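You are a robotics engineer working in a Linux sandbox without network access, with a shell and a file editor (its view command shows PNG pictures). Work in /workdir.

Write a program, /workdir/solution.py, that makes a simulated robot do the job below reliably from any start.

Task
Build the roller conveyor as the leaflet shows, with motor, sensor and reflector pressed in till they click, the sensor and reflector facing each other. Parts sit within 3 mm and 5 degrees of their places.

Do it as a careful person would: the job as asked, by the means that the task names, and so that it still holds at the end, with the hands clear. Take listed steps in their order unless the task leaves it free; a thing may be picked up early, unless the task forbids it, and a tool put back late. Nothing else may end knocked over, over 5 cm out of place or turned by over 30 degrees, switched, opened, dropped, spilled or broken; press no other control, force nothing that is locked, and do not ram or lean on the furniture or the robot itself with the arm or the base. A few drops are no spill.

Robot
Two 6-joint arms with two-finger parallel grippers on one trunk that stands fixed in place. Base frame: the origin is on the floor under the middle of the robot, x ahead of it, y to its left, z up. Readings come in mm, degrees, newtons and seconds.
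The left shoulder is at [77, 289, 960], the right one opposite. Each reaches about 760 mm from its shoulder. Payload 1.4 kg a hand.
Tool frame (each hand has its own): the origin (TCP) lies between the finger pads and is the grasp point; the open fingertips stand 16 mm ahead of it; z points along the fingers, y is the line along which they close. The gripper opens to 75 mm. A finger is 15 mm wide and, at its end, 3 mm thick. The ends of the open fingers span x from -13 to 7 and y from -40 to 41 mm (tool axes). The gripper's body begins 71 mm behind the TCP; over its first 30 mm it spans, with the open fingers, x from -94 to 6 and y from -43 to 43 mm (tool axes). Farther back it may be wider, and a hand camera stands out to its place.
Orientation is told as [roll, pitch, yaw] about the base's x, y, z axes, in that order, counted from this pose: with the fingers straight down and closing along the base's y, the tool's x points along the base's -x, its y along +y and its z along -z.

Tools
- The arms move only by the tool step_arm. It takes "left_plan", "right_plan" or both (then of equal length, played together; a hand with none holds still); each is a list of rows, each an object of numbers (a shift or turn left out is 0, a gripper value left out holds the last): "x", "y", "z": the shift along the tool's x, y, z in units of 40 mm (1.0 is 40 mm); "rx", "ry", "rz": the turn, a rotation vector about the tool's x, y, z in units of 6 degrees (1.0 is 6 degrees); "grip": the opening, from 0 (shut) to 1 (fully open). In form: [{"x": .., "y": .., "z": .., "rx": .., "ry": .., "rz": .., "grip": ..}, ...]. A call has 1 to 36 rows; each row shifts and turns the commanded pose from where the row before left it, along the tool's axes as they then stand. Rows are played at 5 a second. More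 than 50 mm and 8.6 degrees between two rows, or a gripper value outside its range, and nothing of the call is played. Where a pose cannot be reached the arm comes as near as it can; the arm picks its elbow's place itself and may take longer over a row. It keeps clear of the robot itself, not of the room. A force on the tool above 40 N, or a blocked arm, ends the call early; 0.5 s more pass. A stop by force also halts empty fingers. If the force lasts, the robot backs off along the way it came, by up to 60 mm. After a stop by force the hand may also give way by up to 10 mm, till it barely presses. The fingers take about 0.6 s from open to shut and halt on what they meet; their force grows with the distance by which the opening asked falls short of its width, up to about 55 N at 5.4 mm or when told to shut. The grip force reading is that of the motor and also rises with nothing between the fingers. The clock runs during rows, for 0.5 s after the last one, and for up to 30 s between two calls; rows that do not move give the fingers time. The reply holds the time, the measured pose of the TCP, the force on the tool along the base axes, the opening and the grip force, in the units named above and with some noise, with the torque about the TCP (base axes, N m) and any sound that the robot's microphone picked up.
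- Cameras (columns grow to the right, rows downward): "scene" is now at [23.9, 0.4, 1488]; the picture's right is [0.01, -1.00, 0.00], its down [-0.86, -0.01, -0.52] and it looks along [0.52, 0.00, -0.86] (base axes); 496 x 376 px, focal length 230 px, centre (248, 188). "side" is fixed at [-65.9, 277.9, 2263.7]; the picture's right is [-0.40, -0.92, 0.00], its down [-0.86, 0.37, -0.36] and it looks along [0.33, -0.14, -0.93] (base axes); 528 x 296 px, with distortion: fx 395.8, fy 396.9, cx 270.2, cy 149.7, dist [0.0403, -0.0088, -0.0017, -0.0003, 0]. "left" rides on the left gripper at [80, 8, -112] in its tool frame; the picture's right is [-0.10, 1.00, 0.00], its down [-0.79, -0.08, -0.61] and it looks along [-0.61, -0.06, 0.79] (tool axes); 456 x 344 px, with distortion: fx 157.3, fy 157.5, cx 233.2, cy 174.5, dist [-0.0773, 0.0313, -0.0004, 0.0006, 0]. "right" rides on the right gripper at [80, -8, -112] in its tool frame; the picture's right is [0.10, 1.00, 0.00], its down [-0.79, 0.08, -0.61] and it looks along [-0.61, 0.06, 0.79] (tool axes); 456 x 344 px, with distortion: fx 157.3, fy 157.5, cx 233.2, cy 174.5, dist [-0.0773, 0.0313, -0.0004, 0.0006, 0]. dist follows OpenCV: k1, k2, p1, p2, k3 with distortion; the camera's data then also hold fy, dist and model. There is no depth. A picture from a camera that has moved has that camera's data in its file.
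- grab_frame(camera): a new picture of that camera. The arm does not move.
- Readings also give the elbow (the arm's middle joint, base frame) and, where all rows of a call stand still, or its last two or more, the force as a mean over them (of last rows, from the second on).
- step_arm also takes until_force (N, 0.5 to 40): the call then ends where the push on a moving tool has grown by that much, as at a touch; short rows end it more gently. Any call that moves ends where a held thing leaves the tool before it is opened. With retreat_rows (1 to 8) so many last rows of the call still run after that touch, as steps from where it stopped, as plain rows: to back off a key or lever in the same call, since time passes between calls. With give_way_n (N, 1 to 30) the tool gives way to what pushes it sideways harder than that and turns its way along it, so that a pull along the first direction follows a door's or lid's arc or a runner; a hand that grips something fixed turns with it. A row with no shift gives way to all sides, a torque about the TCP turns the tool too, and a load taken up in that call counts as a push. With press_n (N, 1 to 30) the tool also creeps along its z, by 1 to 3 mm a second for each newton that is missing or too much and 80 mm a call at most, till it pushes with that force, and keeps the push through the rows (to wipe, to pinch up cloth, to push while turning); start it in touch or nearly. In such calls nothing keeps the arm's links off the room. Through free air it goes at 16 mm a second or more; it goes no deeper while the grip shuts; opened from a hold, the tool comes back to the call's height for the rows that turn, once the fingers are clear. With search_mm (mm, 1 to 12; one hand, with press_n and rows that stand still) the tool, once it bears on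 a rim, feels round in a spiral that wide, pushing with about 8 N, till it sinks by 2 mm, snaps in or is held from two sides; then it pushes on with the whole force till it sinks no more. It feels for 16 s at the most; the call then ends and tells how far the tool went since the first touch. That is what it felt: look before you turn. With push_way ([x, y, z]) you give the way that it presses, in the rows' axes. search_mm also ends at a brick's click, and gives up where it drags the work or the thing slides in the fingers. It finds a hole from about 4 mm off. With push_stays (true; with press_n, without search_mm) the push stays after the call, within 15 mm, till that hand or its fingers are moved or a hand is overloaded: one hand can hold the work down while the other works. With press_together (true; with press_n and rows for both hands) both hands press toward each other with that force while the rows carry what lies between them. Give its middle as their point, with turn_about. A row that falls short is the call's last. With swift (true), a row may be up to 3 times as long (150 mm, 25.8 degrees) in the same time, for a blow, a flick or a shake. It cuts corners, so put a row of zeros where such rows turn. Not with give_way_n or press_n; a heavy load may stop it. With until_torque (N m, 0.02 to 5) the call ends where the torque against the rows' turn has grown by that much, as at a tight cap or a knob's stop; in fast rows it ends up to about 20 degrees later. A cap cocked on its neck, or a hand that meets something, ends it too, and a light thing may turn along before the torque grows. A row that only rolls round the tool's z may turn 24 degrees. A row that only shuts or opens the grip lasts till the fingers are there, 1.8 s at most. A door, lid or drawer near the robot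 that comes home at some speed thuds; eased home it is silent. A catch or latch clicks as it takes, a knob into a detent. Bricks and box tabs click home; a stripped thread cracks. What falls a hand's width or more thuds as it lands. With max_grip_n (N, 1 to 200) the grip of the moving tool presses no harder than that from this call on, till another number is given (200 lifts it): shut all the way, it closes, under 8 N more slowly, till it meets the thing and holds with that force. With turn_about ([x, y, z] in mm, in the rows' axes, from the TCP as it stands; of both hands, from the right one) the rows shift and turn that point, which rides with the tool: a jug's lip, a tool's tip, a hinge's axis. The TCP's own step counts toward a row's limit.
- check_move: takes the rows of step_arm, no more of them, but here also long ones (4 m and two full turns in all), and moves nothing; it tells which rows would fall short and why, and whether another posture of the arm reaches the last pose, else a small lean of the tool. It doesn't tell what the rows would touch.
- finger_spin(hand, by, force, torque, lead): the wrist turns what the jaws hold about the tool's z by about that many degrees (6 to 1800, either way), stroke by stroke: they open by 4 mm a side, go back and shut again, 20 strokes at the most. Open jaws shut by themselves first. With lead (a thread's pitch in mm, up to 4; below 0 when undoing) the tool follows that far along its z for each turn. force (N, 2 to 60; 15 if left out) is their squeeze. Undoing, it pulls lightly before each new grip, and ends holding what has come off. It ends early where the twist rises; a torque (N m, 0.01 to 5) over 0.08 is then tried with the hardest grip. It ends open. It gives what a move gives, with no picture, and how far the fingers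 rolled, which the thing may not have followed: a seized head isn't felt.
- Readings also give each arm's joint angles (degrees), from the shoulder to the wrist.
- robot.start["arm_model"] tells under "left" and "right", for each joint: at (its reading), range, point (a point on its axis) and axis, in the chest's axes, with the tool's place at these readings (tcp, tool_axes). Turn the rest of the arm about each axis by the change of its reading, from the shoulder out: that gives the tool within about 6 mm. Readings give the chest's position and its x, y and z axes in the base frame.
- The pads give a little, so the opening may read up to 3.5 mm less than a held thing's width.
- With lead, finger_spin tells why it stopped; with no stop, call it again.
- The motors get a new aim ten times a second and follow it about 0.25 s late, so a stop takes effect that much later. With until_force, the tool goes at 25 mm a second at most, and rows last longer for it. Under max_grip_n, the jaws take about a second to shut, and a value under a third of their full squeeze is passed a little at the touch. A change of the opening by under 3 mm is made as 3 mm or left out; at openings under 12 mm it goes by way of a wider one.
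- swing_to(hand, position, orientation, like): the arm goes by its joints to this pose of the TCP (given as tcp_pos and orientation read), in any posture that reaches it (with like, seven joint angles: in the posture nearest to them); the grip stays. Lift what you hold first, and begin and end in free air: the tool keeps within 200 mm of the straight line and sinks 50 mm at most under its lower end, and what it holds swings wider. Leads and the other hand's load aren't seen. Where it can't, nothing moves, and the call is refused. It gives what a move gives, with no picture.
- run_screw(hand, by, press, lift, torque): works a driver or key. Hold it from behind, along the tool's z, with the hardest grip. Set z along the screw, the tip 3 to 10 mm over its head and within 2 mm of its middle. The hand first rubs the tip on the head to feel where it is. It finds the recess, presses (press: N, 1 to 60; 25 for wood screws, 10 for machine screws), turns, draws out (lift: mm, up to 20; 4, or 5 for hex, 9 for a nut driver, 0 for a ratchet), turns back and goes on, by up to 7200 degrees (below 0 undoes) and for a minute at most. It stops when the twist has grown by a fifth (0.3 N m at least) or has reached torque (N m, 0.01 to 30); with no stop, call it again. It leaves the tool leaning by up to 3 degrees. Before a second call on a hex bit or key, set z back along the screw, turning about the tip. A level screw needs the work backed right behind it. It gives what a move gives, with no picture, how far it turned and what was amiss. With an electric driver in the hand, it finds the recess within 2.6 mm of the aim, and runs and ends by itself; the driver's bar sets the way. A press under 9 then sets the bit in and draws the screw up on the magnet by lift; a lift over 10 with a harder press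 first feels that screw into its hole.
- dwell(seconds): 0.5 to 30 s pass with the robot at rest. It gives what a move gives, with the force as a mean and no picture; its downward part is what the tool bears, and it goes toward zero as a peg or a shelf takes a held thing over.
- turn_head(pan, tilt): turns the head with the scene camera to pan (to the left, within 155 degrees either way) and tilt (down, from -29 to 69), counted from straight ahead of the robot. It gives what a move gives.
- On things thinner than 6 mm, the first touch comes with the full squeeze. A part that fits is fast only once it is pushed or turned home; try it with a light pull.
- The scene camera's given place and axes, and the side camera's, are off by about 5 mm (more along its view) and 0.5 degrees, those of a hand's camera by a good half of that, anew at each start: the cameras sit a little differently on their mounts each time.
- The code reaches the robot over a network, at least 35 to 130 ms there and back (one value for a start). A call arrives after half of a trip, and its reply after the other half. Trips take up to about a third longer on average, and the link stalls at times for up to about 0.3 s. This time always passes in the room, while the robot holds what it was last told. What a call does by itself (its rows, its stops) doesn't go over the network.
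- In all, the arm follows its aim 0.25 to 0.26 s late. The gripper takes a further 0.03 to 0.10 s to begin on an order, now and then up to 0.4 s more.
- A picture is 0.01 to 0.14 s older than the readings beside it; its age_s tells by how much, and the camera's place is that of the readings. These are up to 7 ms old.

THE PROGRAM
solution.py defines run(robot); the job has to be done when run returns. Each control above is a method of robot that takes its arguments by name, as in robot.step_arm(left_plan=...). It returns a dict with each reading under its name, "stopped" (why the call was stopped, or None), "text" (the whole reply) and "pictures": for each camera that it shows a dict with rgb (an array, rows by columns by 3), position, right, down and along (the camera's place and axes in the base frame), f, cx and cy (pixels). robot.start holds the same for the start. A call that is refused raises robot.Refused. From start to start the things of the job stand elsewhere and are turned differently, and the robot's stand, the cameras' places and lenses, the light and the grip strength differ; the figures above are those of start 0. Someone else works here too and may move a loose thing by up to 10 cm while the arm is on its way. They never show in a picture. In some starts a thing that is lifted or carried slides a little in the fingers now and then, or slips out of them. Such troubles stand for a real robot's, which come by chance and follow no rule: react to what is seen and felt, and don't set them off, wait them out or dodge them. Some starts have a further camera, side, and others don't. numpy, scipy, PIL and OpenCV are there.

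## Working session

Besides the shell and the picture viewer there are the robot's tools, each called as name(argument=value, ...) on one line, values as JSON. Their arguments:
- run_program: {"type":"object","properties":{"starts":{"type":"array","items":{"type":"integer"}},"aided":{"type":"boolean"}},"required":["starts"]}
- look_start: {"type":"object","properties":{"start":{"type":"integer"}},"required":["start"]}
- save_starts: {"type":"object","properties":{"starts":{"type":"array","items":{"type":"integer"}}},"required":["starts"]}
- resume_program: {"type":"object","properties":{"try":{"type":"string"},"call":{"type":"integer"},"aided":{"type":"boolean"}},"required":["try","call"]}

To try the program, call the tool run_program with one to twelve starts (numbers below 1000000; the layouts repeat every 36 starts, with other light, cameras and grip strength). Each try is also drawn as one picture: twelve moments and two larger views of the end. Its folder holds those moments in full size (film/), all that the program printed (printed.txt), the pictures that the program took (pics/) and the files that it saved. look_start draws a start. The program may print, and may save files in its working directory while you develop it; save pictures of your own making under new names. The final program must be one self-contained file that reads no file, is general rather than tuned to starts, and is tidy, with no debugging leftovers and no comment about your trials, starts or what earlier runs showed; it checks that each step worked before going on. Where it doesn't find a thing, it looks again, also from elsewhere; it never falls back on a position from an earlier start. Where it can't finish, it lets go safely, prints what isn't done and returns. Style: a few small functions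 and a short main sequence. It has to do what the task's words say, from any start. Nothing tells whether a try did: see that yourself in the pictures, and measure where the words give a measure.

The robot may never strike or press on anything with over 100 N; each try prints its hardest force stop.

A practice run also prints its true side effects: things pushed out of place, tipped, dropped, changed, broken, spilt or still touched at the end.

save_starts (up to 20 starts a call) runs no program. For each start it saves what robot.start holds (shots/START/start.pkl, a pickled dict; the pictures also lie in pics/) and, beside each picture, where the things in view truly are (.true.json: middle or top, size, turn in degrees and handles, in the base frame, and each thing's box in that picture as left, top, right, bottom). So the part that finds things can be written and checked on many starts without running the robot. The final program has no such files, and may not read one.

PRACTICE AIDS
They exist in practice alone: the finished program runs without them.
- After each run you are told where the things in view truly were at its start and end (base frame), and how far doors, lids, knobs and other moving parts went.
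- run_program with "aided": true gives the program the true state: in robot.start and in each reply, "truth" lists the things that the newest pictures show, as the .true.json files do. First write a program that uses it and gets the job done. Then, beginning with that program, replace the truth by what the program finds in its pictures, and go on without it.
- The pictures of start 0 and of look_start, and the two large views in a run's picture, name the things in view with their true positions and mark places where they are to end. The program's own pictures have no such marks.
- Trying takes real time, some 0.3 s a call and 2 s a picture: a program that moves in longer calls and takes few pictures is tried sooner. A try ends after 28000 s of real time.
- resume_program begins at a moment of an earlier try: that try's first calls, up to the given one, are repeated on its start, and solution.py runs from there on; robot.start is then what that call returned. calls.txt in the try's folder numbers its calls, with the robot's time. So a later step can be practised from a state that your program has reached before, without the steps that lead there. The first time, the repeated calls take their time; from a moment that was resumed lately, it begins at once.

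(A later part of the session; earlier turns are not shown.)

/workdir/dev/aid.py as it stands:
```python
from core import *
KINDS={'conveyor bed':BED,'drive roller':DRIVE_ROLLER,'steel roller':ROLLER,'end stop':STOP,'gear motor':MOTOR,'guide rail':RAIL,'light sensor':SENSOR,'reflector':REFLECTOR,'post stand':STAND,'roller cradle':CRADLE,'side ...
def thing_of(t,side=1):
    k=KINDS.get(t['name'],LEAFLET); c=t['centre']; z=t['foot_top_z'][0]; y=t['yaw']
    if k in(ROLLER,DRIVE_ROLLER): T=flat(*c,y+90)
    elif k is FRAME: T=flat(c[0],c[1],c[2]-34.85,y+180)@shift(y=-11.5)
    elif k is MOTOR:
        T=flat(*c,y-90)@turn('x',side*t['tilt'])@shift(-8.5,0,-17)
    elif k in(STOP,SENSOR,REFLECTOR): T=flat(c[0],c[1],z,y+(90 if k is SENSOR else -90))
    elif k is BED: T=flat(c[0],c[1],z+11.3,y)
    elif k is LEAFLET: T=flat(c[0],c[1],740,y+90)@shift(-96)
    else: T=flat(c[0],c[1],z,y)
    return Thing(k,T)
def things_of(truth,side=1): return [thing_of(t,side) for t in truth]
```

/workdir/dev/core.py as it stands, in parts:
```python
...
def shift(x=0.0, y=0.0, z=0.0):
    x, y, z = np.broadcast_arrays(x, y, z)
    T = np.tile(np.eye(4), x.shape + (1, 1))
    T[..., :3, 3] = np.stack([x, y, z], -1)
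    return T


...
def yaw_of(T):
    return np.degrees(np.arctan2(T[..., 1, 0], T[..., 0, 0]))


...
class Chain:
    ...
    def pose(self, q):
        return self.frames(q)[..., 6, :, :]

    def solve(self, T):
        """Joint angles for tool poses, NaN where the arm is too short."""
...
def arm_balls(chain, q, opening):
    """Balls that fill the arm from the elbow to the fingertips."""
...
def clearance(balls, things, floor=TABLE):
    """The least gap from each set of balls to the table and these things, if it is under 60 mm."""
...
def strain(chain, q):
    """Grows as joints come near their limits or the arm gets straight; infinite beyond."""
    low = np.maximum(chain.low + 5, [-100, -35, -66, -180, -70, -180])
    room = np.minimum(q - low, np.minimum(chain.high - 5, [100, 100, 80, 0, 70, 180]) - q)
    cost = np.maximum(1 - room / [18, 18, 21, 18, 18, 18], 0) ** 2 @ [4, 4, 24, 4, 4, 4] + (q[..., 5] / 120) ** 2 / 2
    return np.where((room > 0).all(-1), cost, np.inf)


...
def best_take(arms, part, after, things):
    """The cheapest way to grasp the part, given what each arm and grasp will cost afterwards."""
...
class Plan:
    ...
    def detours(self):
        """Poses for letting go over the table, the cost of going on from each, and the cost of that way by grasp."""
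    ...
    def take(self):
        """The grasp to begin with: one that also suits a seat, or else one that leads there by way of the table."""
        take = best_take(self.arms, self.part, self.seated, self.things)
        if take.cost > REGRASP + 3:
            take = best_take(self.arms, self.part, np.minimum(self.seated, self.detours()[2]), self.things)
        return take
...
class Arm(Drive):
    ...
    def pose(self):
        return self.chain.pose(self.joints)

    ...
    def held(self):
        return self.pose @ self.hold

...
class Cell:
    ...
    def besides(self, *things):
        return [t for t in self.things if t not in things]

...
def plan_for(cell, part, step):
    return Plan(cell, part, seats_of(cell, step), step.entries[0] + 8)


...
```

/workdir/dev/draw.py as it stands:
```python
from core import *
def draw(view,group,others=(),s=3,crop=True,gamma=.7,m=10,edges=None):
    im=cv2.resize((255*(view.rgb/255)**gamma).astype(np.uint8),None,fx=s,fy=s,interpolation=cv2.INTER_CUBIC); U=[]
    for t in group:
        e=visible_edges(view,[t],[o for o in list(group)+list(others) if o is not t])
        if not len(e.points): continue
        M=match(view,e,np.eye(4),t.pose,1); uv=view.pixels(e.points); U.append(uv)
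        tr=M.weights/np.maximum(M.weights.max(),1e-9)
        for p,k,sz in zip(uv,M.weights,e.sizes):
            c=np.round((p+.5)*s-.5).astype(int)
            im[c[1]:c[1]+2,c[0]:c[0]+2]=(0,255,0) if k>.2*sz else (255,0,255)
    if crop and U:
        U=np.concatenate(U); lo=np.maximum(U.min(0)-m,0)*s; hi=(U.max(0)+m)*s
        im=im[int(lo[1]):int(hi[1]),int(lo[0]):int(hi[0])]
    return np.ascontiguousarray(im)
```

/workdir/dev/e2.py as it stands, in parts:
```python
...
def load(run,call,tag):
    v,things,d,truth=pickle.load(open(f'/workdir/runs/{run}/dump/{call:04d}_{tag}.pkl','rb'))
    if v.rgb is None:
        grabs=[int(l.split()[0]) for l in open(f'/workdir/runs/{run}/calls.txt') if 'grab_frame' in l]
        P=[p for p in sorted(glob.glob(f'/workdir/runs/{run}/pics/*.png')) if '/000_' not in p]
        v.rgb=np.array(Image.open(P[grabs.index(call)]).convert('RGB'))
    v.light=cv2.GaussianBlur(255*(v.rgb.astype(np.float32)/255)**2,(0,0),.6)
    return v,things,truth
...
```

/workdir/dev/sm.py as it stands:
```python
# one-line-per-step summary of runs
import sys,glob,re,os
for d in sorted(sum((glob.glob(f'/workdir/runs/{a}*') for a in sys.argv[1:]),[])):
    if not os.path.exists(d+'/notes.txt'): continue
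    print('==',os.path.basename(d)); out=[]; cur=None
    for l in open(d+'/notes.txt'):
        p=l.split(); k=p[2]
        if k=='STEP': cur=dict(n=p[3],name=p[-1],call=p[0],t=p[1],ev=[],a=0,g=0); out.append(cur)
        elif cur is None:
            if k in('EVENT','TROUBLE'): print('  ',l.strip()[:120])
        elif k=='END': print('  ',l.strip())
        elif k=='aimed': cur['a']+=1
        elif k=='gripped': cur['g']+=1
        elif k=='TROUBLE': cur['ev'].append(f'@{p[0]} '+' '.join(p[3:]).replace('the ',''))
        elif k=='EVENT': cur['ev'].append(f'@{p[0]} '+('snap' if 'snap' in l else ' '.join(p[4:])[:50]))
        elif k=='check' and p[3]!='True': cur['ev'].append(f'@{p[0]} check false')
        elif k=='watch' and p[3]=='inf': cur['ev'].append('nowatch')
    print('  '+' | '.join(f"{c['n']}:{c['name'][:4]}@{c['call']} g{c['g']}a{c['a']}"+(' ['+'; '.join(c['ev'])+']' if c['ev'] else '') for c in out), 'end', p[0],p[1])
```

run_program(starts=[1,4,7,9,13,14,27,18,19,20,21,22], aided=true)

```text
start 1: the program ran to its end; ended at 2210 s after 1170 calls; force stops 0; side effects: none; picture: runs/029_start1/film.png
truly, at the start (base frame, mm): conveyor bed middle [348.0, 99.0, 752.0], turned 172.0 degrees; side frame middle [405.0, 369.0, 775.0], turned -85.0 degrees; guide rail middle [231.0, 402.0, 748.0], turned -79.0 degrees; side frame middle [592.0, 405.0, 775.0], turned 31.0 degrees; guide rail middle [284.0, 374.0, 748.0], turned -93.0 degrees; drive roller middle [296.0, -331.0, 759.0], turned -95.0 degrees; steel roller middle [478.0, -445.0, 751.0], turned -160.0 degrees; steel roller middle [352.0, -71.0, 751.0], turned -100.0 degrees; steel roller middle [191.0, -189.0, 751.0], turned 16.0 degrees; steel roller middle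 [420.0, -451.0, 751.0], turned -179.0 degrees; end stop middle [597.0, -336.0, 770.0], turned -125.0 degrees; gear motor middle [545.0, -232.0, 754.0], turned 54.0 degrees; light sensor middle [449.0, -193.0, 800.0], turned -104.0 degrees; reflector middle [433.0, -256.0, 800.0], turned -104.0 degrees; roller cradle middle [300.0, -286.0, 746.0], turned -95.0 degrees; post stand middle [440.0, -225.0, 749.0], turned -104.0 degrees
truly, at the end (base frame, mm): conveyor bed middle [348.0, 99.0, 752.0], turned 172.0 degrees; side frame middle [340.0, 42.0, 786.0], turned -7.0 degrees; guide rail middle [355.0, 145.0, 817.0], turned 173.0 degrees; side frame middle [356.0, 156.0, 786.0], turned 172.0 degrees; guide rail middle [342.0, 53.0, 817.0], turned 173.0 degrees; drive roller middle [428.0, 89.0, 796.0], turned -8.0 degrees; steel roller middle [349.0, 100.0, 796.0], turned -8.0 degrees; steel roller middle [388.0, 95.0, 796.0], turned -8.0 degrees; steel roller middle [268.0, 109.0, 796.0], turned 172.0 degrees; steel roller middle [309.0, 106.0, 796.0], turned -8.0 degrees; end stop middle [242.0, 111.0, 807.0], turned -8.0 degrees; gear motor middle [427.0, 80.0, 768.0], turned 172.0 degrees; light sensor middle [320.0, 191.0, 803.0], turned 172.0 degrees; reflector middle [297.0, 17.0, 803.0], turned 172.0 degrees; roller cradle middle [300.0, -286.0, 746.0], turned -95.0 degrees
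built 211

start 4: the program ran to its end; ended at 1581 s after 961 calls; force stops 0; side effects: none; picture: runs/029_start4/film.png
truly, at the start (base frame, mm): conveyor bed middle [512.0, 184.0, 752.0], turned -95.0 degrees; side frame middle [479.0, 522.0, 775.0], turned -91.0 degrees; guide rail middle [334.0, 362.0, 748.0], turned -79.0 degrees; side frame middle [609.0, 537.0, 775.0], turned -93.0 degrees; guide rail middle [533.0, 515.0, 748.0], turned -96.0 degrees; drive roller middle [514.0, -340.0, 751.0], turned 40.0 degrees; steel roller middle [415.0, -234.0, 759.0], turned -90.0 degrees; steel roller middle [415.0, -58.0, 759.0], turned -90.0 degrees; steel roller middle [306.0, -76.0, 751.0], turned -135.0 degrees; steel roller middle [415.0, -146.0, 759.0], turned -90.0 degrees; end stop middle [562.0, -250.0, 770.0], turned -104.0 degrees; gear motor middle [573.0, -26.0, 754.0], turned 61.0 degrees; light sensor middle [560.0, -109.0, 800.0], turned -83.0 degrees; reflector middle [567.0, -174.0, 800.0], turned -83.0 degrees; roller cradle middle [415.0, -145.0, 746.0], turned -90.0 degrees; post stand middle [563.0, -142.0, 749.0], turned -83.0 degrees
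truly, at the end (base frame, mm): conveyor bed middle [512.0, 184.0, 752.0], turned -95.0 degrees; side frame middle [570.0, 178.0, 786.0], turned 85.0 degrees; guide rail middle [558.0, 179.0, 817.0], turned -96.0 degrees; side frame middle [454.0, 189.0, 786.0], turned -95.0 degrees; guide rail middle [465.0, 188.0, 817.0], turned 85.0 degrees; drive roller middle [520.0, 263.0, 796.0], turned -96.0 degrees; steel roller middle [509.0, 144.0, 796.0], turned -96.0 degrees; steel roller middle [513.0, 183.0, 796.0], turned -96.0 degrees; steel roller middle [517.0, 223.0, 796.0], turned -96.0 degrees; steel roller middle [505.0, 104.0, 796.0], turned -96.0 degrees; end stop middle [503.0, 78.0, 807.0], turned -96.0 degrees; gear motor middle [528.0, 263.0, 768.0], turned -95.0 degrees; light sensor middle [422.0, 152.0, 803.0], turned -95.0 degrees; reflector middle [596.0, 136.0, 803.0], turned -95.0 degrees
built 122

start 7: the program ran to its end; ended at 1311 s after 734 calls; force stops 0; side effects: none; picture: runs/029_start7/film.png
truly, at the start (base frame, mm): conveyor bed middle [468.0, 194.0, 752.0], turned -2.0 degrees; side frame middle [499.0, 461.0, 775.0], turned -89.0 degrees; guide rail middle [412.0, 429.0, 748.0], turned 88.0 degrees; side frame middle [694.0, 501.0, 775.0], turned -176.0 degrees; guide rail middle [306.0, 535.0, 748.0], turned 100.0 degrees; drive roller middle [329.0, -168.0, 751.0], turned -4.0 degrees; steel roller middle [279.0, -96.0, 751.0], turned -7.0 degrees; steel roller middle [639.0, -360.0, 751.0], turned 25.0 degrees; steel roller middle [530.0, -338.0, 751.0], turned -139.0 degrees; steel roller middle [668.0, -237.0, 751.0], turned -161.0 degrees; end stop middle [544.0, -228.0, 770.0], turned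 -104.0 degrees; gear motor middle [351.0, 20.0, 754.0], turned 142.0 degrees; light sensor middle [575.0, -79.0, 800.0], turned -112.0 degrees; reflector middle [550.0, -139.0, 800.0], turned -112.0 degrees; roller cradle middle [415.0, -145.0, 746.0], turned -90.0 degrees
truly, at the end (base frame, mm): conveyor bed middle [468.0, 194.0, 752.0], turned -2.0 degrees; side frame middle [470.0, 252.0, 786.0], turned 178.0 degrees; guide rail middle [466.0, 147.0, 817.0], turned -2.0 degrees; side frame middle [465.0, 136.0, 786.0], turned -2.0 degrees; guide rail middle [470.0, 240.0, 817.0], turned -2.0 degrees; drive roller middle [388.0, 196.0, 796.0], turned -2.0 degrees; steel roller middle [428.0, 195.0, 796.0], turned -2.0 degrees; steel roller middle [508.0, 192.0, 796.0], turned 178.0 degrees; steel roller middle [467.0, 193.0, 796.0], turned -2.0 degrees; steel roller middle [548.0, 191.0, 796.0], turned 178.0 degrees; end stop middle [544.0, -228.0, 770.0], turned -104.0 degrees; gear motor middle [388.0, 205.0, 768.0], turned -2.0 degrees; light sensor middle [575.0, -79.0, 800.0], turned -112.0 degrees; reflector middle [550.0, -139.0, 800.0], turned -112.0 degrees; post stand middle [562.0, -109.0, 749.0], turned -112.0 degrees; roller cradle middle [415.0, -145.0, 746.0], turned -90.0 degrees
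not finished: 10 too many troubles

start 9: the program ran to its end; ended at 1395 s after 825 calls; force stops 0; side effects: none; picture: runs/029_start9/film.png
truly, at the start (base frame, mm): conveyor bed middle [405.0, 108.0, 752.0], turned -82.0 degrees; side frame middle [442.0, 400.0, 775.0], turned -73.0 degrees; guide rail middle [292.0, 435.0, 748.0], turned 112.0 degrees; side frame middle [559.0, 485.0, 775.0], turned -80.0 degrees; guide rail middle [197.0, 319.0, 748.0], turned 90.0 degrees; drive roller middle [215.0, -258.0, 751.0], turned 165.0 degrees; steel roller middle [239.0, 10.0, 751.0], turned 5.0 degrees; steel roller middle [345.0, -140.0, 759.0], turned -98.0 degrees; steel roller middle [555.0, -408.0, 751.0], turned 19.0 degrees; steel roller middle [333.0, -227.0, 759.0], turned -98.0 degrees; end stop middle [456.0, -301.0, 770.0], turned -76.0 degrees; gear motor middle [629.0, -187.0, 754.0], turned -68.0 degrees; light sensor middle [489.0, -111.0, 800.0], turned -88.0 degrees; reflector middle [491.0, -176.0, 800.0], turned -88.0 degrees; roller cradle middle [333.0, -226.0, 746.0], turned -98.0 degrees; conveyor leaflet middle [683.0, 101.0, 873.0], turned -84.0 degrees
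truly, at the end (base frame, mm): conveyor bed middle [405.0, 108.0, 752.0], turned -82.0 degrees; side frame middle [462.0, 115.0, 786.0], turned 98.0 degrees; guide rail middle [451.0, 113.0, 817.0], turned -82.0 degrees; side frame middle [348.0, 99.0, 786.0], turned -82.0 degrees; guide rail middle [359.0, 101.0, 817.0], turned -82.0 degrees; drive roller middle [395.0, 187.0, 796.0], turned 98.0 degrees; steel roller middle [398.0, 147.0, 796.0], turned -82.0 degrees; steel roller middle [416.0, 28.0, 796.0], turned -82.0 degrees; steel roller middle [404.0, 107.0, 796.0], turned 98.0 degrees; steel roller middle [410.0, 67.0, 796.0], turned -82.0 degrees; end stop middle [420.0, 2.0, 807.0], turned -82.0 degrees; gear motor middle [402.0, 188.0, 768.0], turned -82.0 degrees; light sensor middle [324.0, 56.0, 803.0], turned -82.0 degrees; reflector middle [498.0, 80.0, 803.0], turned -81.0 degrees; roller cradle middle [333.0, -227.0, 746.0], turned -98.0 degrees
built 116

start 13: the program ran to its end; ended at 953 s after 386 calls; force stops 0; side effects: none; picture: runs/029_start13/film.png
truly, at the start (base frame, mm): conveyor bed middle [274.0, 180.0, 752.0], turned -93.0 degrees; side frame middle [390.0, 471.0, 775.0], turned -86.0 degrees; guide rail middle [284.0, 453.0, 748.0], turned 72.0 degrees; side frame middle [596.0, 495.0, 775.0], turned -170.0 degrees; guide rail middle [211.0, 534.0, 748.0], turned 94.0 degrees; drive roller middle [221.0, -46.0, 751.0], turned 163.0 degrees; steel roller middle [634.0, -211.0, 751.0], turned -103.0 degrees; steel roller middle [322.0, -346.0, 751.0], turned 60.0 degrees; steel roller middle [504.0, 22.0, 751.0], turned 47.0 degrees; steel roller middle [628.0, -127.0, 751.0], turned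 76.0 degrees; end stop middle [496.0, -281.0, 770.0], turned -113.0 degrees; gear motor middle [480.0, 130.0, 754.0], turned -53.0 degrees; light sensor middle [466.0, -112.0, 800.0], turned -99.0 degrees; reflector middle [455.0, -176.0, 800.0], turned -99.0 degrees; roller cradle middle [315.0, -145.0, 746.0], turned -90.0 degrees; conveyor leaflet middle [670.0, 151.0, 873.0], turned -92.0 degrees
truly, at the end (base frame, mm): conveyor bed middle [274.0, 180.0, 752.0], turned -93.0 degrees; side frame middle [390.0, 471.0, 775.0], turned -86.0 degrees; guide rail middle [284.0, 453.0, 748.0], turned 72.0 degrees; side frame middle [596.0, 495.0, 775.0], turned -170.0 degrees; guide rail middle [211.0, 534.0, 748.0], turned 94.0 degrees; drive roller middle [221.0, -46.0, 751.0], turned 163.0 degrees; steel roller middle [634.0, -211.0, 751.0], turned -103.0 degrees; steel roller middle [322.0, -346.0, 751.0], turned 60.0 degrees; steel roller middle [504.0, 22.0, 751.0], turned 47.0 degrees; steel roller middle [628.0, -127.0, 751.0], turned 76.0 degrees; end stop middle [496.0, -281.0, 770.0], turned -113.0 degrees; gear motor middle [500.0, 281.0, 754.0], turned -45.0 degrees; light sensor middle [466.0, -112.0, 800.0], turned -99.0 degrees; reflector middle [455.0, -176.0, 800.0], turned -99.0 degrees; conveyor leaflet middle [670.0, 151.0, 873.0], turned -92.0 degrees; post stand middle [460.0, -144.0, 749.0], turned -99.0 degrees
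not finished: 0 the motor is not in its place

start 14: the program ran to its end; ended at 1379 s after 851 calls; force stops 0; side effects: none; picture: runs/029_start14/film.png
truly, at the start (base frame, mm): conveyor bed middle [515.0, 98.0, 752.0], turned -92.0 degrees; side frame middle [455.0, 451.0, 775.0], turned -108.0 degrees; guide rail middle [359.0, 254.0, 748.0], turned -91.0 degrees; side frame middle [725.0, 411.0, 775.0], turned -17.0 degrees; guide rail middle [296.0, 242.0, 748.0], turned 84.0 degrees; drive roller middle [292.0, -74.0, 751.0], turned 158.0 degrees; steel roller middle [396.0, -413.0, 751.0], turned -56.0 degrees; steel roller middle [327.0, 57.0, 751.0], turned -13.0 degrees; steel roller middle [420.0, -146.0, 759.0], turned -79.0 degrees; steel roller middle [312.0, -194.0, 751.0], turned 24.0 degrees; end stop middle [608.0, -381.0, 770.0], turned -77.0 degrees; gear motor middle [726.0, -323.0, 754.0], turned -48.0 degrees; light sensor middle [546.0, -202.0, 800.0], turned -90.0 degrees; reflector middle [546.0, -267.0, 800.0], turned -90.0 degrees; roller cradle middle [428.0, -188.0, 746.0], turned -79.0 degrees; post stand middle [546.0, -234.0, 749.0], turned -90.0 degrees
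truly, at the end (base frame, mm): conveyor bed middle [515.0, 98.0, 752.0], turned -92.0 degrees; side frame middle [572.0, 96.0, 786.0], turned 89.0 degrees; guide rail middle [561.0, 97.0, 817.0], turned -91.0 degrees; side frame middle [457.0, 99.0, 786.0], turned -92.0 degrees; guide rail middle [468.0, 99.0, 817.0], turned 89.0 degrees; drive roller middle [518.0, 178.0, 796.0], turned -92.0 degrees; steel roller middle [513.0, 98.0, 796.0], turned -92.0 degrees; steel roller middle [514.0, 58.0, 796.0], turned -92.0 degrees; steel roller middle [513.0, 18.0, 796.0], turned -92.0 degrees; steel roller middle [514.0, 138.0, 796.0], turned 89.0 degrees; end stop middle [511.0, -8.0, 807.0], turned -92.0 degrees; gear motor middle [525.0, 178.0, 768.0], turned -91.0 degrees; light sensor middle [426.0, 61.0, 803.0], turned -92.0 degrees; reflector middle [601.0, 56.0, 803.0], turned -91.0 degrees
built 100

start 27: the program ran to its end; ended at 1843 s after 1083 calls; force stops 0; side effects: none; picture: runs/029_start27/film.png
truly, at the start (base frame, mm): conveyor bed middle [520.0, 163.0, 752.0], turned -91.0 degrees; side frame middle [480.0, 471.0, 775.0], turned -86.0 degrees; guide rail middle [325.0, 469.0, 748.0], turned 53.0 degrees; side frame middle [590.0, 443.0, 775.0], turned -77.0 degrees; guide rail middle [423.0, 515.0, 748.0], turned 94.0 degrees; drive roller middle [425.0, -186.0, 759.0], turned -84.0 degrees; steel roller middle [598.0, -329.0, 751.0], turned 93.0 degrees; steel roller middle [303.0, 13.0, 751.0], turned 27.0 degrees; steel roller middle [321.0, -171.0, 751.0], turned -172.0 degrees; steel roller middle [488.0, -366.0, 751.0], turned 22.0 degrees; end stop middle [569.0, -277.0, 770.0], turned -101.0 degrees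; gear motor middle [626.0, -110.0, 754.0], turned 111.0 degrees; light sensor middle [536.0, -96.0, 800.0], turned -89.0 degrees; reflector middle [537.0, -161.0, 800.0], turned -89.0 degrees; roller cradle middle [421.0, -141.0, 746.0], turned -84.0 degrees
truly, at the end (base frame, mm): conveyor bed middle [520.0, 163.0, 752.0], turned -91.0 degrees; side frame middle [577.0, 162.0, 786.0], turned 89.0 degrees; guide rail middle [473.0, 163.0, 817.0], turned -91.0 degrees; side frame middle [462.0, 164.0, 786.0], turned -91.0 degrees; guide rail middle [566.0, 162.0, 817.0], turned 89.0 degrees; drive roller middle [520.0, 243.0, 796.0], turned -91.0 degrees; steel roller middle [517.0, 83.0, 796.0], turned 89.0 degrees; steel roller middle [519.0, 203.0, 796.0], turned 89.0 degrees; steel roller middle [518.0, 163.0, 796.0], turned -91.0 degrees; steel roller middle [517.0, 123.0, 796.0], turned 89.0 degrees; end stop middle [519.0, 57.0, 807.0], turned -91.0 degrees; gear motor middle [529.0, 242.0, 768.0], turned -91.0 degrees; light sensor middle [432.0, 124.0, 803.0], turned -91.0 degrees; reflector middle [607.0, 121.0, 803.0], turned -91.0 degrees
built 131

start 18: the program ran to its end; ended at 1198 s after 690 calls; force stops 0; side effects: none; picture: runs/029_start18/film.png
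truly, at the start (base frame, mm): conveyor bed middle [446.0, 79.0, 752.0], turned -89.0 degrees; side frame middle [424.0, 410.0, 775.0], turned -91.0 degrees; guide rail middle [268.0, 258.0, 748.0], turned 75.0 degrees; side frame middle [672.0, 385.0, 775.0], turned 27.0 degrees; guide rail middle [356.0, 398.0, 748.0], turned 104.0 degrees; drive roller middle [249.0, -69.0, 751.0], turned 162.0 degrees; steel roller middle [525.0, -458.0, 751.0], turned -109.0 degrees; steel roller middle [703.0, -248.0, 751.0], turned 156.0 degrees; steel roller middle [265.0, -175.0, 751.0], turned -68.0 degrees; steel roller middle [365.0, -246.0, 759.0], turned -90.0 degrees; end stop middle [479.0, -342.0, 770.0], turned -76.0 degrees; gear motor middle [444.0, -130.0, 754.0], turned 95.0 degrees; light sensor middle [512.0, -182.0, 800.0], turned -88.0 degrees; reflector middle [513.0, -247.0, 800.0], turned -88.0 degrees; roller cradle middle [365.0, -245.0, 746.0], turned -90.0 degrees; post stand middle [512.0, -214.0, 749.0], turned -88.0 degrees
truly, at the end (base frame, mm): conveyor bed middle [446.0, 79.0, 752.0], turned -89.0 degrees; side frame middle [504.0, 79.0, 786.0], turned 91.0 degrees; guide rail middle [399.0, 78.0, 817.0], turned -89.0 degrees; side frame middle [388.0, 78.0, 786.0], turned -89.0 degrees; guide rail middle [492.0, 79.0, 817.0], turned -89.0 degrees; drive roller middle [445.0, 159.0, 796.0], turned -89.0 degrees; steel roller middle [444.0, 119.0, 796.0], turned -89.0 degrees; steel roller middle [446.0, -2.0, 796.0], turned 91.0 degrees; steel roller middle [446.0, 79.0, 796.0], turned -89.0 degrees; steel roller middle [445.0, 39.0, 796.0], turned -89.0 degrees; end stop middle [446.0, -28.0, 807.0], turned -89.0 degrees; gear motor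 middle [453.0, 159.0, 768.0], turned -89.0 degrees; light sensor middle [359.0, 38.0, 803.0], turned -89.0 degrees; reflector middle [534.0, 40.0, 803.0], turned -90.0 degrees; roller cradle middle [365.0, -247.0, 746.0], turned -90.0 degrees
built 92

start 19: the program ran to its end; ended at 1630 s after 738 calls; force stops 0; side effects: none; picture: runs/029_start19/film.png
truly, at the start (base frame, mm): conveyor bed middle [458.0, 191.0, 752.0], turned -95.0 degrees; side frame middle [398.0, 564.0, 775.0], turned 90.0 degrees; guide rail middle [274.0, 476.0, 748.0], turned -91.0 degrees; side frame middle [605.0, 588.0, 775.0], turned 22.0 degrees; guide rail middle [423.0, 392.0, 748.0], turned -178.0 degrees; drive roller middle [380.0, -137.0, 759.0], turned -87.0 degrees; steel roller middle [382.0, -181.0, 759.0], turned -87.0 degrees; steel roller middle [248.0, 275.0, 751.0], turned 178.0 degrees; steel roller middle [284.0, -4.0, 751.0], turned 148.0 degrees; steel roller middle [453.0, -322.0, 751.0], turned 169.0 degrees; end stop middle [590.0, -213.0, 770.0], turned -118.0 degrees; gear motor middle [602.0, -95.0, 754.0], turned 178.0 degrees; light sensor middle [483.0, -18.0, 800.0], turned -77.0 degrees; reflector middle [497.0, -81.0, 800.0], turned -77.0 degrees; roller cradle middle [378.0, -92.0, 746.0], turned -87.0 degrees; post stand middle [490.0, -50.0, 749.0], turned -77.0 degrees
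truly, at the end (base frame, mm): conveyor bed middle [458.0, 191.0, 752.0], turned -95.0 degrees; side frame middle [515.0, 186.0, 786.0], turned 85.0 degrees; guide rail middle [274.0, 476.0, 748.0], turned -91.0 degrees; side frame middle [401.0, 197.0, 786.0], turned -95.0 degrees; guide rail middle [423.0, 392.0, 748.0], turned -178.0 degrees; drive roller middle [465.0, 192.0, 816.0], turned -86.0 degrees; steel roller middle [382.0, -181.0, 759.0], turned -87.0 degrees; steel roller middle [248.0, 275.0, 751.0], turned 178.0 degrees; steel roller middle [284.0, -4.0, 751.0], turned 148.0 degrees; steel roller middle [453.0, -322.0, 751.0], turned 169.0 degrees; end stop middle [590.0, -213.0, 770.0], turned -118.0 degrees; gear motor middle [474.0, 270.0, 768.0], turned -95.0 degrees; light sensor middle [483.0, -18.0, 800.0], turned -77.0 degrees; reflector middle [497.0, -81.0, 800.0], turned -77.0 degrees; roller cradle middle [378.0, -92.0, 746.0], turned -87.0 degrees; post stand middle [490.0, -50.0, 749.0], turned -77.0 degrees
not finished: 3 too many troubles

start 20: the program ran to its end; ended at 1533 s after 902 calls; force stops 0; side effects: none; picture: runs/029_start20/film.png
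truly, at the start (base frame, mm): conveyor bed middle [394.0, 43.0, 752.0], turned -96.0 degrees; side frame middle [342.0, 381.0, 775.0], turned -94.0 degrees; guide rail middle [246.0, 332.0, 748.0], turned 97.0 degrees; side frame middle [413.0, 362.0, 775.0], turned -97.0 degrees; guide rail middle [568.0, 361.0, 748.0], turned 78.0 degrees; drive roller middle [204.0, -341.0, 751.0], turned 28.0 degrees; steel roller middle [280.0, -505.0, 751.0], turned -162.0 degrees; steel roller middle [363.0, -169.0, 759.0], turned -92.0 degrees; steel roller middle [361.0, -213.0, 759.0], turned -92.0 degrees; steel roller middle [227.0, -129.0, 751.0], turned 159.0 degrees; end stop middle [527.0, -412.0, 770.0], turned -61.0 degrees; gear motor middle [482.0, -312.0, 754.0], turned 170.0 degrees; light sensor middle [505.0, -166.0, 800.0], turned -101.0 degrees; reflector middle [492.0, -229.0, 800.0], turned -101.0 degrees; roller cradle middle [360.0, -255.0, 746.0], turned -92.0 degrees; post stand middle [498.0, -197.0, 749.0], turned -101.0 degrees
truly, at the end (base frame, mm): conveyor bed middle [394.0, 43.0, 752.0], turned -96.0 degrees; side frame middle [336.0, 49.0, 786.0], turned -96.0 degrees; guide rail middle [347.0, 48.0, 817.0], turned -96.0 degrees; side frame middle [451.0, 36.0, 786.0], turned 84.0 degrees; guide rail middle [439.0, 37.0, 817.0], turned -96.0 degrees; drive roller middle [403.0, 122.0, 796.0], turned -96.0 degrees; steel roller middle [399.0, 83.0, 796.0], turned -96.0 degrees; steel roller middle [394.0, 43.0, 796.0], turned -96.0 degrees; steel roller middle [385.0, -36.0, 796.0], turned -96.0 degrees; steel roller middle [390.0, 3.0, 796.0], turned 84.0 degrees; end stop middle [383.0, -63.0, 807.0], turned -96.0 degrees; gear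 motor middle [410.0, 122.0, 768.0], turned -96.0 degrees; light sensor middle [303.0, 13.0, 803.0], turned -96.0 degrees; reflector middle [477.0, -6.0, 803.0], turned -96.0 degrees; roller cradle middle [360.0, -257.0, 746.0], turned -92.0 degrees
built 127

start 21: the program ran to its end; ended at 1399 s after 785 calls; force stops 0; side effects: none; picture: runs/029_start21/film.png
truly, at the start (base frame, mm): conveyor bed middle [459.0, 127.0, 752.0], turned -169.0 degrees; side frame middle [543.0, 509.0, 775.0], turned 78.0 degrees; guide rail middle [337.0, 404.0, 748.0], turned 48.0 degrees; side frame middle [633.0, 548.0, 775.0], turned -100.0 degrees; guide rail middle [463.0, 383.0, 748.0], turned 96.0 degrees; drive roller middle [404.0, -433.0, 751.0], turned -178.0 degrees; steel roller middle [296.0, -151.0, 751.0], turned -12.0 degrees; steel roller middle [506.0, -111.0, 751.0], turned 178.0 degrees; steel roller middle [414.0, -142.0, 759.0], turned -94.0 degrees; steel roller middle [319.0, -378.0, 751.0], turned -140.0 degrees; end stop middle [655.0, -283.0, 770.0], turned -115.0 degrees; gear motor middle [669.0, -208.0, 754.0], turned -155.0 degrees; light sensor middle [581.0, -70.0, 800.0], turned -92.0 degrees; reflector middle [578.0, -135.0, 800.0], turned -92.0 degrees; roller cradle middle [411.0, -184.0, 746.0], turned -94.0 degrees
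truly, at the end (base frame, mm): conveyor bed middle [459.0, 127.0, 752.0], turned -169.0 degrees; side frame middle [471.0, 70.0, 786.0], turned 11.0 degrees; guide rail middle [468.0, 82.0, 817.0], turned 11.0 degrees; side frame middle [447.0, 184.0, 786.0], turned -169.0 degrees; guide rail middle [450.0, 173.0, 817.0], turned 11.0 degrees; drive roller middle [538.0, 143.0, 796.0], turned 11.0 degrees; steel roller middle [498.0, 136.0, 796.0], turned 11.0 degrees; steel roller middle [381.0, 110.0, 796.0], turned -168.0 degrees; steel roller middle [420.0, 117.0, 796.0], turned 12.0 degrees; steel roller middle [459.0, 125.0, 796.0], turned 11.0 degrees; end stop middle [355.0, 106.0, 807.0], turned 12.0 degrees; gear motor middle [539.0, 134.0, 768.0], turned -169.0 degrees; light sensor middle [403.0, 205.0, 803.0], turned -169.0 degrees; reflector middle [437.0, 33.0, 803.0], turned -169.0 degrees
built 108

start 22: the program ran to its end; ended at 1281 s after 742 calls; force stops 0; side effects: none; picture: runs/029_start22/film.png
truly, at the start (base frame, mm): conveyor bed middle [424.0, 65.0, 752.0], turned -86.0 degrees; side frame middle [436.0, 409.0, 775.0], turned -84.0 degrees; guide rail middle [253.0, 347.0, 748.0], turned -108.0 degrees; side frame middle [500.0, 463.0, 775.0], turned 87.0 degrees; guide rail middle [345.0, 400.0, 748.0], turned -105.0 degrees; drive roller middle [365.0, -290.0, 759.0], turned -90.0 degrees; steel roller middle [354.0, -425.0, 751.0], turned 124.0 degrees; steel roller middle [678.0, -184.0, 751.0], turned 73.0 degrees; steel roller middle [443.0, -242.0, 751.0], turned 178.0 degrees; steel roller middle [242.0, -85.0, 751.0], turned -7.0 degrees; end stop middle [590.0, -350.0, 770.0], turned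 -104.0 degrees; gear motor middle [259.0, 145.0, 754.0], turned -66.0 degrees; light sensor middle [502.0, -179.0, 800.0], turned -86.0 degrees; reflector middle [506.0, -244.0, 800.0], turned -86.0 degrees; roller cradle middle [365.0, -245.0, 746.0], turned -90.0 degrees; conveyor leaflet middle [707.0, 122.0, 873.0], turned -80.0 degrees
truly, at the end (base frame, mm): conveyor bed middle [424.0, 65.0, 752.0], turned -86.0 degrees; side frame middle [481.0, 69.0, 786.0], turned 94.0 degrees; guide rail middle [469.0, 68.0, 817.0], turned 94.0 degrees; side frame middle [366.0, 60.0, 786.0], turned -86.0 degrees; guide rail middle [377.0, 62.0, 817.0], turned 94.0 degrees; drive roller middle [417.0, 144.0, 796.0], turned -86.0 degrees; steel roller middle [420.0, 105.0, 796.0], turned 94.0 degrees; steel roller middle [430.0, -15.0, 796.0], turned 94.0 degrees; steel roller middle [427.0, 25.0, 796.0], turned -86.0 degrees; steel roller middle [424.0, 64.0, 796.0], turned 94.0 degrees; end stop middle [432.0, -41.0, 807.0], turned -86.0 degrees; gear motor middle [426.0, 145.0, 768.0], turned -86.0 degrees; light sensor middle [339.0, 19.0, 803.0], turned -86.0 degrees; reflector middle [514.0, 31.0, 803.0], turned -86.0 degrees; roller cradle middle [365.0, -245.0, 746.0], turned -90.0 degrees
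built 95
```

```bash
cd /workdir/dev; python sm.py 029 | sed 's/\[stopped in row [0-9]* (\(left\|right\) hand): /[/g' | cut -c1-1100
```

```text
== 029_start1
   1170 2210s END motor -0.9,-0.7,-0.3 y-180 t0 |  frame -0.0,0.1,-0.1 y1 t0 |  frame 0.0,-0.1,-0.1 y-0 t0 | roller -0.6,-1.2,-0.3 y0 t15 | roller -0.2,-1.6,-0.3 y0 t15 | roller -0.9,-1.1,-0.3 y0 t15 | roller -0.4,-1.5,-0.3 y0 t15 | roller 0.6,1.2,-0.3 y-0 t75 | e rail -0.5,0.4,-0.4 y1 t0 | e rail -0.5,-0.5,-0.4 y1 t0 | d stop 0.6,2.9,-0.6 y0 t0 | sensor 0.5,0.8,-0.3 y-0 t0 | lector -0.9,0.3,-0.3 y0 t0
  0:moto@65 g3a5 [@167 [the arm was blocke; @214 [the arm was blocke; @246 [the arm was blocke; @282 [the arm was blocke; @285 motor does not go in; @332 snap] | 1:fram@336 g1a2 | 2:fram@395 g2a1 | 3:roll@461 g1a2 | 4:roll@530 g1a1 | 5:roll@577 g1a4 [@583 something has been moved] | 6:roll@693 g1a2 [nowatch; nowatch] | 7:roll@751 g2a4 [@754 something has been moved; @786 steel roller is not where it was; @798 something has been moved; @824 something has been moved; @855 [right hand out of reach, approached as far as the; @856 right arm was held up; nowatch; nowatch; nowatch; nowatch] | 8:rail@955 g1a1 | 9:rail@990 g1a1 | 10:stop@1033 g1a2 [nowatch; @1052 [left hand out of reach, approached as far as the ] | 11:sens@1078 g1a1 [@1120 snap] | 12:refl@1124 g1a1 [@1161 snap] end 1170 2210s
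== 029_start13
   20 54s EVENT step_arm [left hand out of reach, approached as far as the arm can: row 30 (row 30: the arm would meet the 
  0:moto@68 g12a0 end 383 948s
== 029_start14
   851 1379s END motor -0.3,-1.3,-0.3 y-179 t0 |  frame 0.0,-0.5,-0.1 y1 t0 |  frame 1.0,-0.5,-0.1 y0 t0 | roller -0.1,0.2,-0.3 y0 t15 | roller 0.1,-2.4,-0.3 y1 t15 | roller 0.1,-2.0,-0.3 y0 t45 | roller 0.0,0.4,-0.3 y0 t15 | roller 0.0,0.8,-0.3 y0 t45 | e rail -0.6,0.0,-0.4 y1 t0 | e rail 0.6,-1.0,-0.4 y1 t0 | d stop 0.1,-0.3,-0.6 y0 t0 | sensor 0.1,0.3,-0.3 y0 t0 | lector -1.0,-0.6,-0.3 y1 t0
  0:moto@65 g3a2 [@210 snap] | 1:fram@214 g1a2 | 2:fram@266 g1a1 | 3:roll@311 g1a2 | 4:roll@353 g1a2 | 5:roll@396 g1a2 | 6:roll@452 g2a1 [@466 [the held thing lef; @466 right arm was held up] | 7:roll@521 g1a2 | 8:rail@584 g1a1 | 9:rail@623 g1a1 | 10:stop@669 g1a2 | 11:sens@728 g1a1 [@772 snap] | 12:refl@776 g2a1 [@842 snap] end 851 1379s
== 029_start18
   690 1198s END motor 0.1,-0.1,-0.3 y-180 t0 |  frame 1.0,0.5,-0.1 y-0 t0 |  frame -0.0,-0.5,-0.1 y0 t0 | roller -0.0,0.4,-0.3 y0 t15 | roller -0.0,-1.3,-0.3 y0 t15 | roller 0.0,0.0,-0.3 y0 t15 | roller -0.0,-1.7,-0.3 y0 t15 | roller 1.0,-1.4,-0.3 y0 t15 | e rail 0.8,-0.0,-0.4 y0 t0 | e rail 0.2,-1.0,-0.4 y0 t0 | d stop 1.0,-1.9,-0.6 y0 t0 | sensor -0.5,0.3,-0.3 y0 t0 | lector 0.5,-0.7,-0.3 y-1 t0
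  0:moto@65 g2a1 [@150 snap] | 1:fram@154 g1a2 | 2:fram@201 g1a1 | 3:roll@254 g1a1 | 4:roll@295 g1a2 | 5:roll@340 g1a2 | 6:roll@387 g1a2 | 7:roll@442 g1a2 | 8:rail@486 g1a1 | 9:rail@526 g1a1 | 10:stop@566 g1a2 | 11:sens@615 g1a1 [@646 snap] | 12:refl@650 g1a1 [@680 snap] end 690 1198s
== 029_start19
  0:moto@69 g2a1 [@154 snap] | 1:fram@158 g1a2 | 2:fram@210 g2a1 [@227 [the held thing left; @227 left arm was held up] | 3:roll@278 g1a0 [@296 [heard: thud stopped in row 25 (left hand): the he; @296 left arm was held up; @384 not found: drive roller; @471 not found: drive roller; @564 not found: drive roller; @654 not found: drive roller; @738 not found: drive roller] end 738 1630s
== 029_start20
   902 1532s END motor -0.2,-0.8,-0.3 y-180 t0 |  frame 1.0,-0.1,-0.1 y0 t0 |  frame 0.1,-0.8,-0.1 y0 t0 | roller 0.5,0.7,-0.3 y0 t15 | roller -0.3,0.8,-0.3 y0 t15 | roller 0.0,0.0,-0.3 y0 t15 | roller 0.2,0.2,-0.3 y0 t15 | roller -0.5,-0.7,-0.3 y0 t15 | e rail 1.3,-0.6,-0.4 y0 t0 | e rail -0.1,-1.3,-0.4 y0 t0 | d stop 0.6,0.1,-0.6 y0 t0 | sensor -0.7,0.6,-0.3 y0 t0 | lector 0.1,-0.3,-0.3 y0 t0
  0:moto@69 g2a1 [@158 snap] | 1:fram@162 g1a2 | 2:fram@210 g1a1 | 3:roll@250 g2a4 | 4:roll@352 g1a2 | 5:roll@404 g1a2 | 6:roll@455 g2a7 [@460 something has been moved; @601 steel roller does not go in] | 7:roll@657 g1a2 | 8:rail@699 g1a1 | 9:rail@737 g1a1 | 10:stop@772 g1a2 | 11:sens@825 g1a1 [@858 snap] | 12:refl@862 g1a1 [@894 snap] end 902 1532s
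== 029_start21
   785 1399s END motor 0.1,-0.1,-0.3 y-180 t0 |  frame -0.9,0.7,-0.1 y-0 t0 |  frame 0.9,-0.7,-0.1 y0 t0 | roller -0.6,-0.6,-0.3 y0 t15 | roller -0.0,-1.4,-0.3 y0 t15 | roller 0.4,2.0,-0.3 y0 t45 | roller 0.2,2.4,-0.3 y1 t15 | roller -0.2,1.8,-0.3 y1 t15 | e rail -0.2,-0.1,-0.4 y0 t0 | e rail 0.1,-0.9,-0.4 y0 t0 | d stop 0.1,0.8,-0.6 y1 t0 | sensor 0.1,0.7,-0.3 y0 t0 | lector -0.5,0.1,-0.3 y-0 t0
  0:moto@68 g3a1 [@180 snap] | 1:fram@184 g1a2 | 2:fram@237 g1a1 | 3:roll@277 g1a2 | 4:roll@326 g1a2 | 5:roll@372 g1a4 | 6:roll@467 g1a2 | 7:roll@509 g1a2 | 8:rail@556 g1a1 [@565 guide rail is not where it was] | 9:rail@608 g1a1 | 10:stop@646 g1a2 | 11:sens@696 g1a1 [@734 snap] | 12:refl@738 g1a1 [@776 snap] end 785 1399s
== 029_start22
   742 1281s END motor 0.3,-0.9,-0.3 y-180 t0 |  frame -0.0,-0.4,-0.1 y0 t0 |  frame 0.9,-0.7,-0.1 y0 t0 | roller 0.7,-1.5,-0.3 y0 t15 | roller -0.2,-1.2,-0.3 y-0 t15 | roller 1.0,-0.1,-0.3 y-0 t15 | roller 0.1,0.2,-0.3 y0 t15 | roller 0.2,0.4,-0.3 y-0 t15 | e rail 0.1,-0.9,-0.4 y0 t0 | e rail -0.3,-1.1,-0.4 y0 t0 | d stop 0.3,0.6,-0.6 y0 t0 | sensor -0.0,-0.0,-0.3 y0 t0 | lector 0.2,-0.6,-0.3 y0 t0
  0:moto@65 g2a1 [@165 snap] | 1:fram@169 g1a2 | 2:fram@220 g1a1 | 3:roll@257 g1a1 | 4:roll@299 g1a2 | 5:roll@359 g1a2 | 6:roll@405 g1a2 [@410 something has been moved] | 7:roll@479 g1a2 | 8:rail@523 g1a1 | 9:rail@564 g1a1 | 10:stop@596 g1a2 | 11:sens@660 g1a1 [@693 snap] | 12:refl@697 g1a1 [@733 snap] end 742 1281s
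== 029_start27
   1083 1843s END motor 0.9,-0.9,-0.3 y-180 t0 |  frame 0.0,-0.5,-0.1 y0 t0 |  frame 0.0,-0.5,-0.1 y0 t0 | roller 0.0,-1.4,-0.3 y0 t15 | roller 0.0,-1.7,-0.3 y0 t15 | roller 0.0,-2.0,-0.3 y0 t15 | roller 0.0,-2.3,-0.3 y0 t15 | roller 0.0,-1.6,-0.3 y0 t15 | e rail 0.2,0.0,-0.4 y0 t0 | e rail 0.8,-1.0,-0.4 y0 t0 | d stop 0.0,0.9,-0.6 y0 t0 | sensor 0.5,0.7,-0.3 y0 t0 | lector 0.5,-0.3,-0.3 y0 t0
  0:moto@70 g3a1 [@187 snap] | 1:fram@191 g1a2 [@197 side frame is not where it was] | 2:fram@259 g1a1 | 3:roll@302 g1a12 [@407 drive roller does not go in] | 4:roll@485 g1a2 | 5:roll@533 g1a5 [@541 steel roller is not where it was] | 6:roll@671 g1a2 | 7:roll@722 g1a2 | 8:rail@773 g1a1 | 9:rail@818 g1a3 | 10:stop@885 g1a2 | 11:sens@951 g1a1 [@987 snap] | 12:refl@991 g2a2 [@1075 snap] end 1083 1843s
== 029_start4
   961 1581s END motor -0.1,0.6,-0.3 y-180 t0 |  frame 0.9,0.8,-0.1 y0 t0 |  frame 0.1,-0.7,-0.1 y0 t0 | roller 0.6,1.1,-0.3 y-1 t45 | roller 0.7,1.6,-0.3 y-1 t15 | roller 0.9,1.1,-0.3 y-1 t15 | roller 0.1,0.5,-0.3 y-1 t75 | roller 0.3,-0.0,-0.3 y-1 t15 | e rail 1.0,0.3,-0.4 y-1 t0 | e rail 0.1,-1.2,-0.4 y0 t0 | d stop 0.4,0.3,-0.6 y-1 t0 | sensor -0.3,1.1,-0.3 y0 t0 | lector 0.5,-0.1,-0.3 y0 t0
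  0:moto@66 g1a2 [nowatch; @165 snap] | 1:fram@169 g1a2 | 2:fram@231 g1a1 | 3:roll@284 g2a2 | 4:roll@356 g1a2 | 5:roll@407 g1a4 | 6:roll@506 g4a3 [@527 steel roller is not in fingers as it should be] | 7:roll@613 g1a2 [@618 something has been moved] | 8:rail@669 g1a1 | 9:rail@712 g1a1 | 10:stop@758 g1a3 [@762 something has been moved] | 11:sens@848 g1a1 [@889 snap] | 12:refl@894 g2a1 [@953 snap] end 961 1581s
== 029_start7
  0:moto@67 g2a1 [@164 snap] | 1:fram@168 g1a2 | 2:fram@218 g2a1 | 3:roll@278 g1a2 | 4:roll@330 g1a2 | 5:roll@375 g1a3 | 6:roll@461 g2a2 | 7:roll@543 g1a2 [@548 something has been moved] | 8:rail@613 g1a1 | 9:rail@650 g1a1 | 10:stop@686 g0a0 [@691 no way to grasp end stop; @700 no way to grasp end stop; @709 no way to grasp end stop; @716 no way to grasp end stop; @725 no way to grasp end stop; @734 no way to grasp end stop] end 734 1311s
== 029_start9
   825 1395s END motor 0.4,-0.3,-0.3 y-180 t0 |  frame 1.0,-0.1,-0.1 y0 t0 |  frame 1.0,-0.2,-0.1 y0 t0 | roller 0.4,1.1,-0.3 y0 t15 | roller 0.4,-1.5,-0.3 y0 t105 | roller 0.9,-1.1,-0.3 y0 t15 | roller 1.3,-0.8,-0.3 y0 t45 | roller 0.8,-0.2,-0.3 y0 t45 | e rail 1.5,0.2,-0.4 y0 t0 | e rail 0.5,-0.5,-0.4 y0 t0 | d stop 1.1,0.1,-0.6 y0 t0 | sensor 0.2,0.6,-0.3 y0 t0 | lector 0.7,0.2,-0.3 y1 t0
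  0:moto@68 g3a1 [@199 snap] | 1:fram@203 g1a2 | 2:fram@256 g1a1 | 3:roll@296 g1a2 | 4:roll@357 g1a4 [@367 steel roller is not where it was] | 5:roll@441 g1a2 | 6:roll@490 g1a2 | 7:roll@547 g1a2 | 8:rail@601 g1a1 | 9:rail@639 g1a1 | 10:stop@681 g1a2 | 11:sens@742 g1a1 [@777 snap] | 12:refl@781 g1a1 [@816 snap] end 825 1395s
```

```bash
cd /workdir/dev; grep -h "take\|detour\|gripped\| load " ../runs/029_start13/notes.txt | cut -c1-100 | head -24; cat > a1.py <<'EOF'
from harness import *
cell,i,n=pickle.load(open('../runs/029_start7/step10.pkl','rb'))
np.set_printoptions(precision=1,suppress=True,linewidth=170)
step=STEPS[i]; part=[t for t in cell.things if t.kind is step.kind and not t.fitted][0]
for t in cell.things:
    if not t.fitted: print(t.kind.name,t.pose[:3,3],round(yaw_of(t.pose)))
plan=plan_for(cell,part,step)
for ai,arm in enumerate(cell.arms):
    print(arm.side,np.isfinite(plan.seated[ai]).sum(),plan.seated[ai].min(), np.flatnonzero(np.isfinite(plan.seated[ai])))
print(plan.take()[::2]); P,on,held=plan.detours(); print(len(P),np.isfinite(on).sum(),held.min(1))
print(best_take(cell.arms,part,np.zeros_like(plan.seated),cell.besides(part))[::2])
g=part.kind.grips; arm=cell.arms[0]
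for k in range(0,20):
  q=arm.chain.solve(plan.seats@g[k]); q2=arm.chain.solve(shift(z=plan.entry)@plan.seats@g[k])
  for a,b in zip(q,q2):
    if np.isfinite(a).all(): print(k,a,b[2],strain(arm.chain,a),clearance(arm_balls(arm.chain,a,19.),plan.things))
EOF
python a1.py
```

```text
99 232s take motor 16.71 left 140 50.00
107 252s gripped 29.40 30 [-0.3 -0.4 -1.1 0.1 0.1 0.1]
109 254s load 0.78 0 [-0.3 0.1 -0.3 0.1 -0.3 -0.0] 29.40
109 254s detour inf 10.23
112 273s load 0.79 0 [-0.0 0.1 0.0 0.1 -0.1 0.0] 29.40
123 294s take motor 16.74 left 140 50.00
131 314s gripped 29.40 30 [0.4 0.8 -0.0 0.1 -0.1 0.3]
133 316s load 0.84 0 [-0.2 0.1 -0.1 0.1 -0.1 -0.1] 29.40
133 316s detour inf 10.62
136 334s load 0.78 0 [-0.0 0.1 0.1 0.1 -0.2 -0.0] 29.40
146 354s take motor 16.75 left 140 50.00
154 374s gripped 29.40 30 [0.7 -1.2 -0.2 -0.0 0.1 0.1]
156 376s load 0.83 0 [-0.4 0.1 -0.1 0.1 -0.1 0.0] 29.40
156 376s detour inf 10.55
159 393s load 0.78 0 [-0.0 0.1 0.2 0.1 -0.3 0.0] 29.40
170 415s take motor 16.75 left 140 50.00
181 438s gripped 29.40 30 [0.7 0.3 1.7 0.2 -0.3 1.2]
183 440s load 0.82 0 [-0.5 0.0 -0.1 0.1 -0.0 -0.1] 29.40
183 440s detour inf 11.60
186 458s load 0.77 0 [-0.0 0.1 0.1 0.1 -0.2 -0.1] 29.40
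196 478s take motor 16.73 left 140 50.00
205 498s gripped 29.40 30 [-0.5 0.0 -0.0 0.2 0.2 0.2]
207 500s load 0.83 0 [-0.6 0.1 -0.7 0.1 -0.1 -0.1] 29.40
207 500s detour inf 11.02
mount [ -9.1   7.5 818. ] 0
bed [467.9 201.9 752.1] -2
leaflet [676.9 144.2 743.8] -5
cradle [ 417.1 -138.8  740.5] -90
stand [ 566.  -103.5  740.5] 68
end stop [ 548.7 -221.4  739.3] -13
sensor [580.1 -65.8 747.5] -9
reflector [ 553.3 -127.   746.6] 155
left 0 inf []
right 0 inf []
(inf, 0, None)
68 0 [inf inf]
(np.float64(0.10544731208768518), np.int64(5), np.float64(31.0))
1 [ -2.8  77.1 -71.9  -5.4 -42.  -89.2] nan inf 15.736911434656843
8 [  0.1  77.6 -68.9  -7.3 -24.   87.5] nan inf 12.582320389926657
11 [ -2.8  77.1 -71.9  -5.4 -42.  -89.2] nan inf 15.736911434656843
18 [  0.1  77.6 -68.9  -7.3 -24.   87.5] nan inf 12.582320389926657
```

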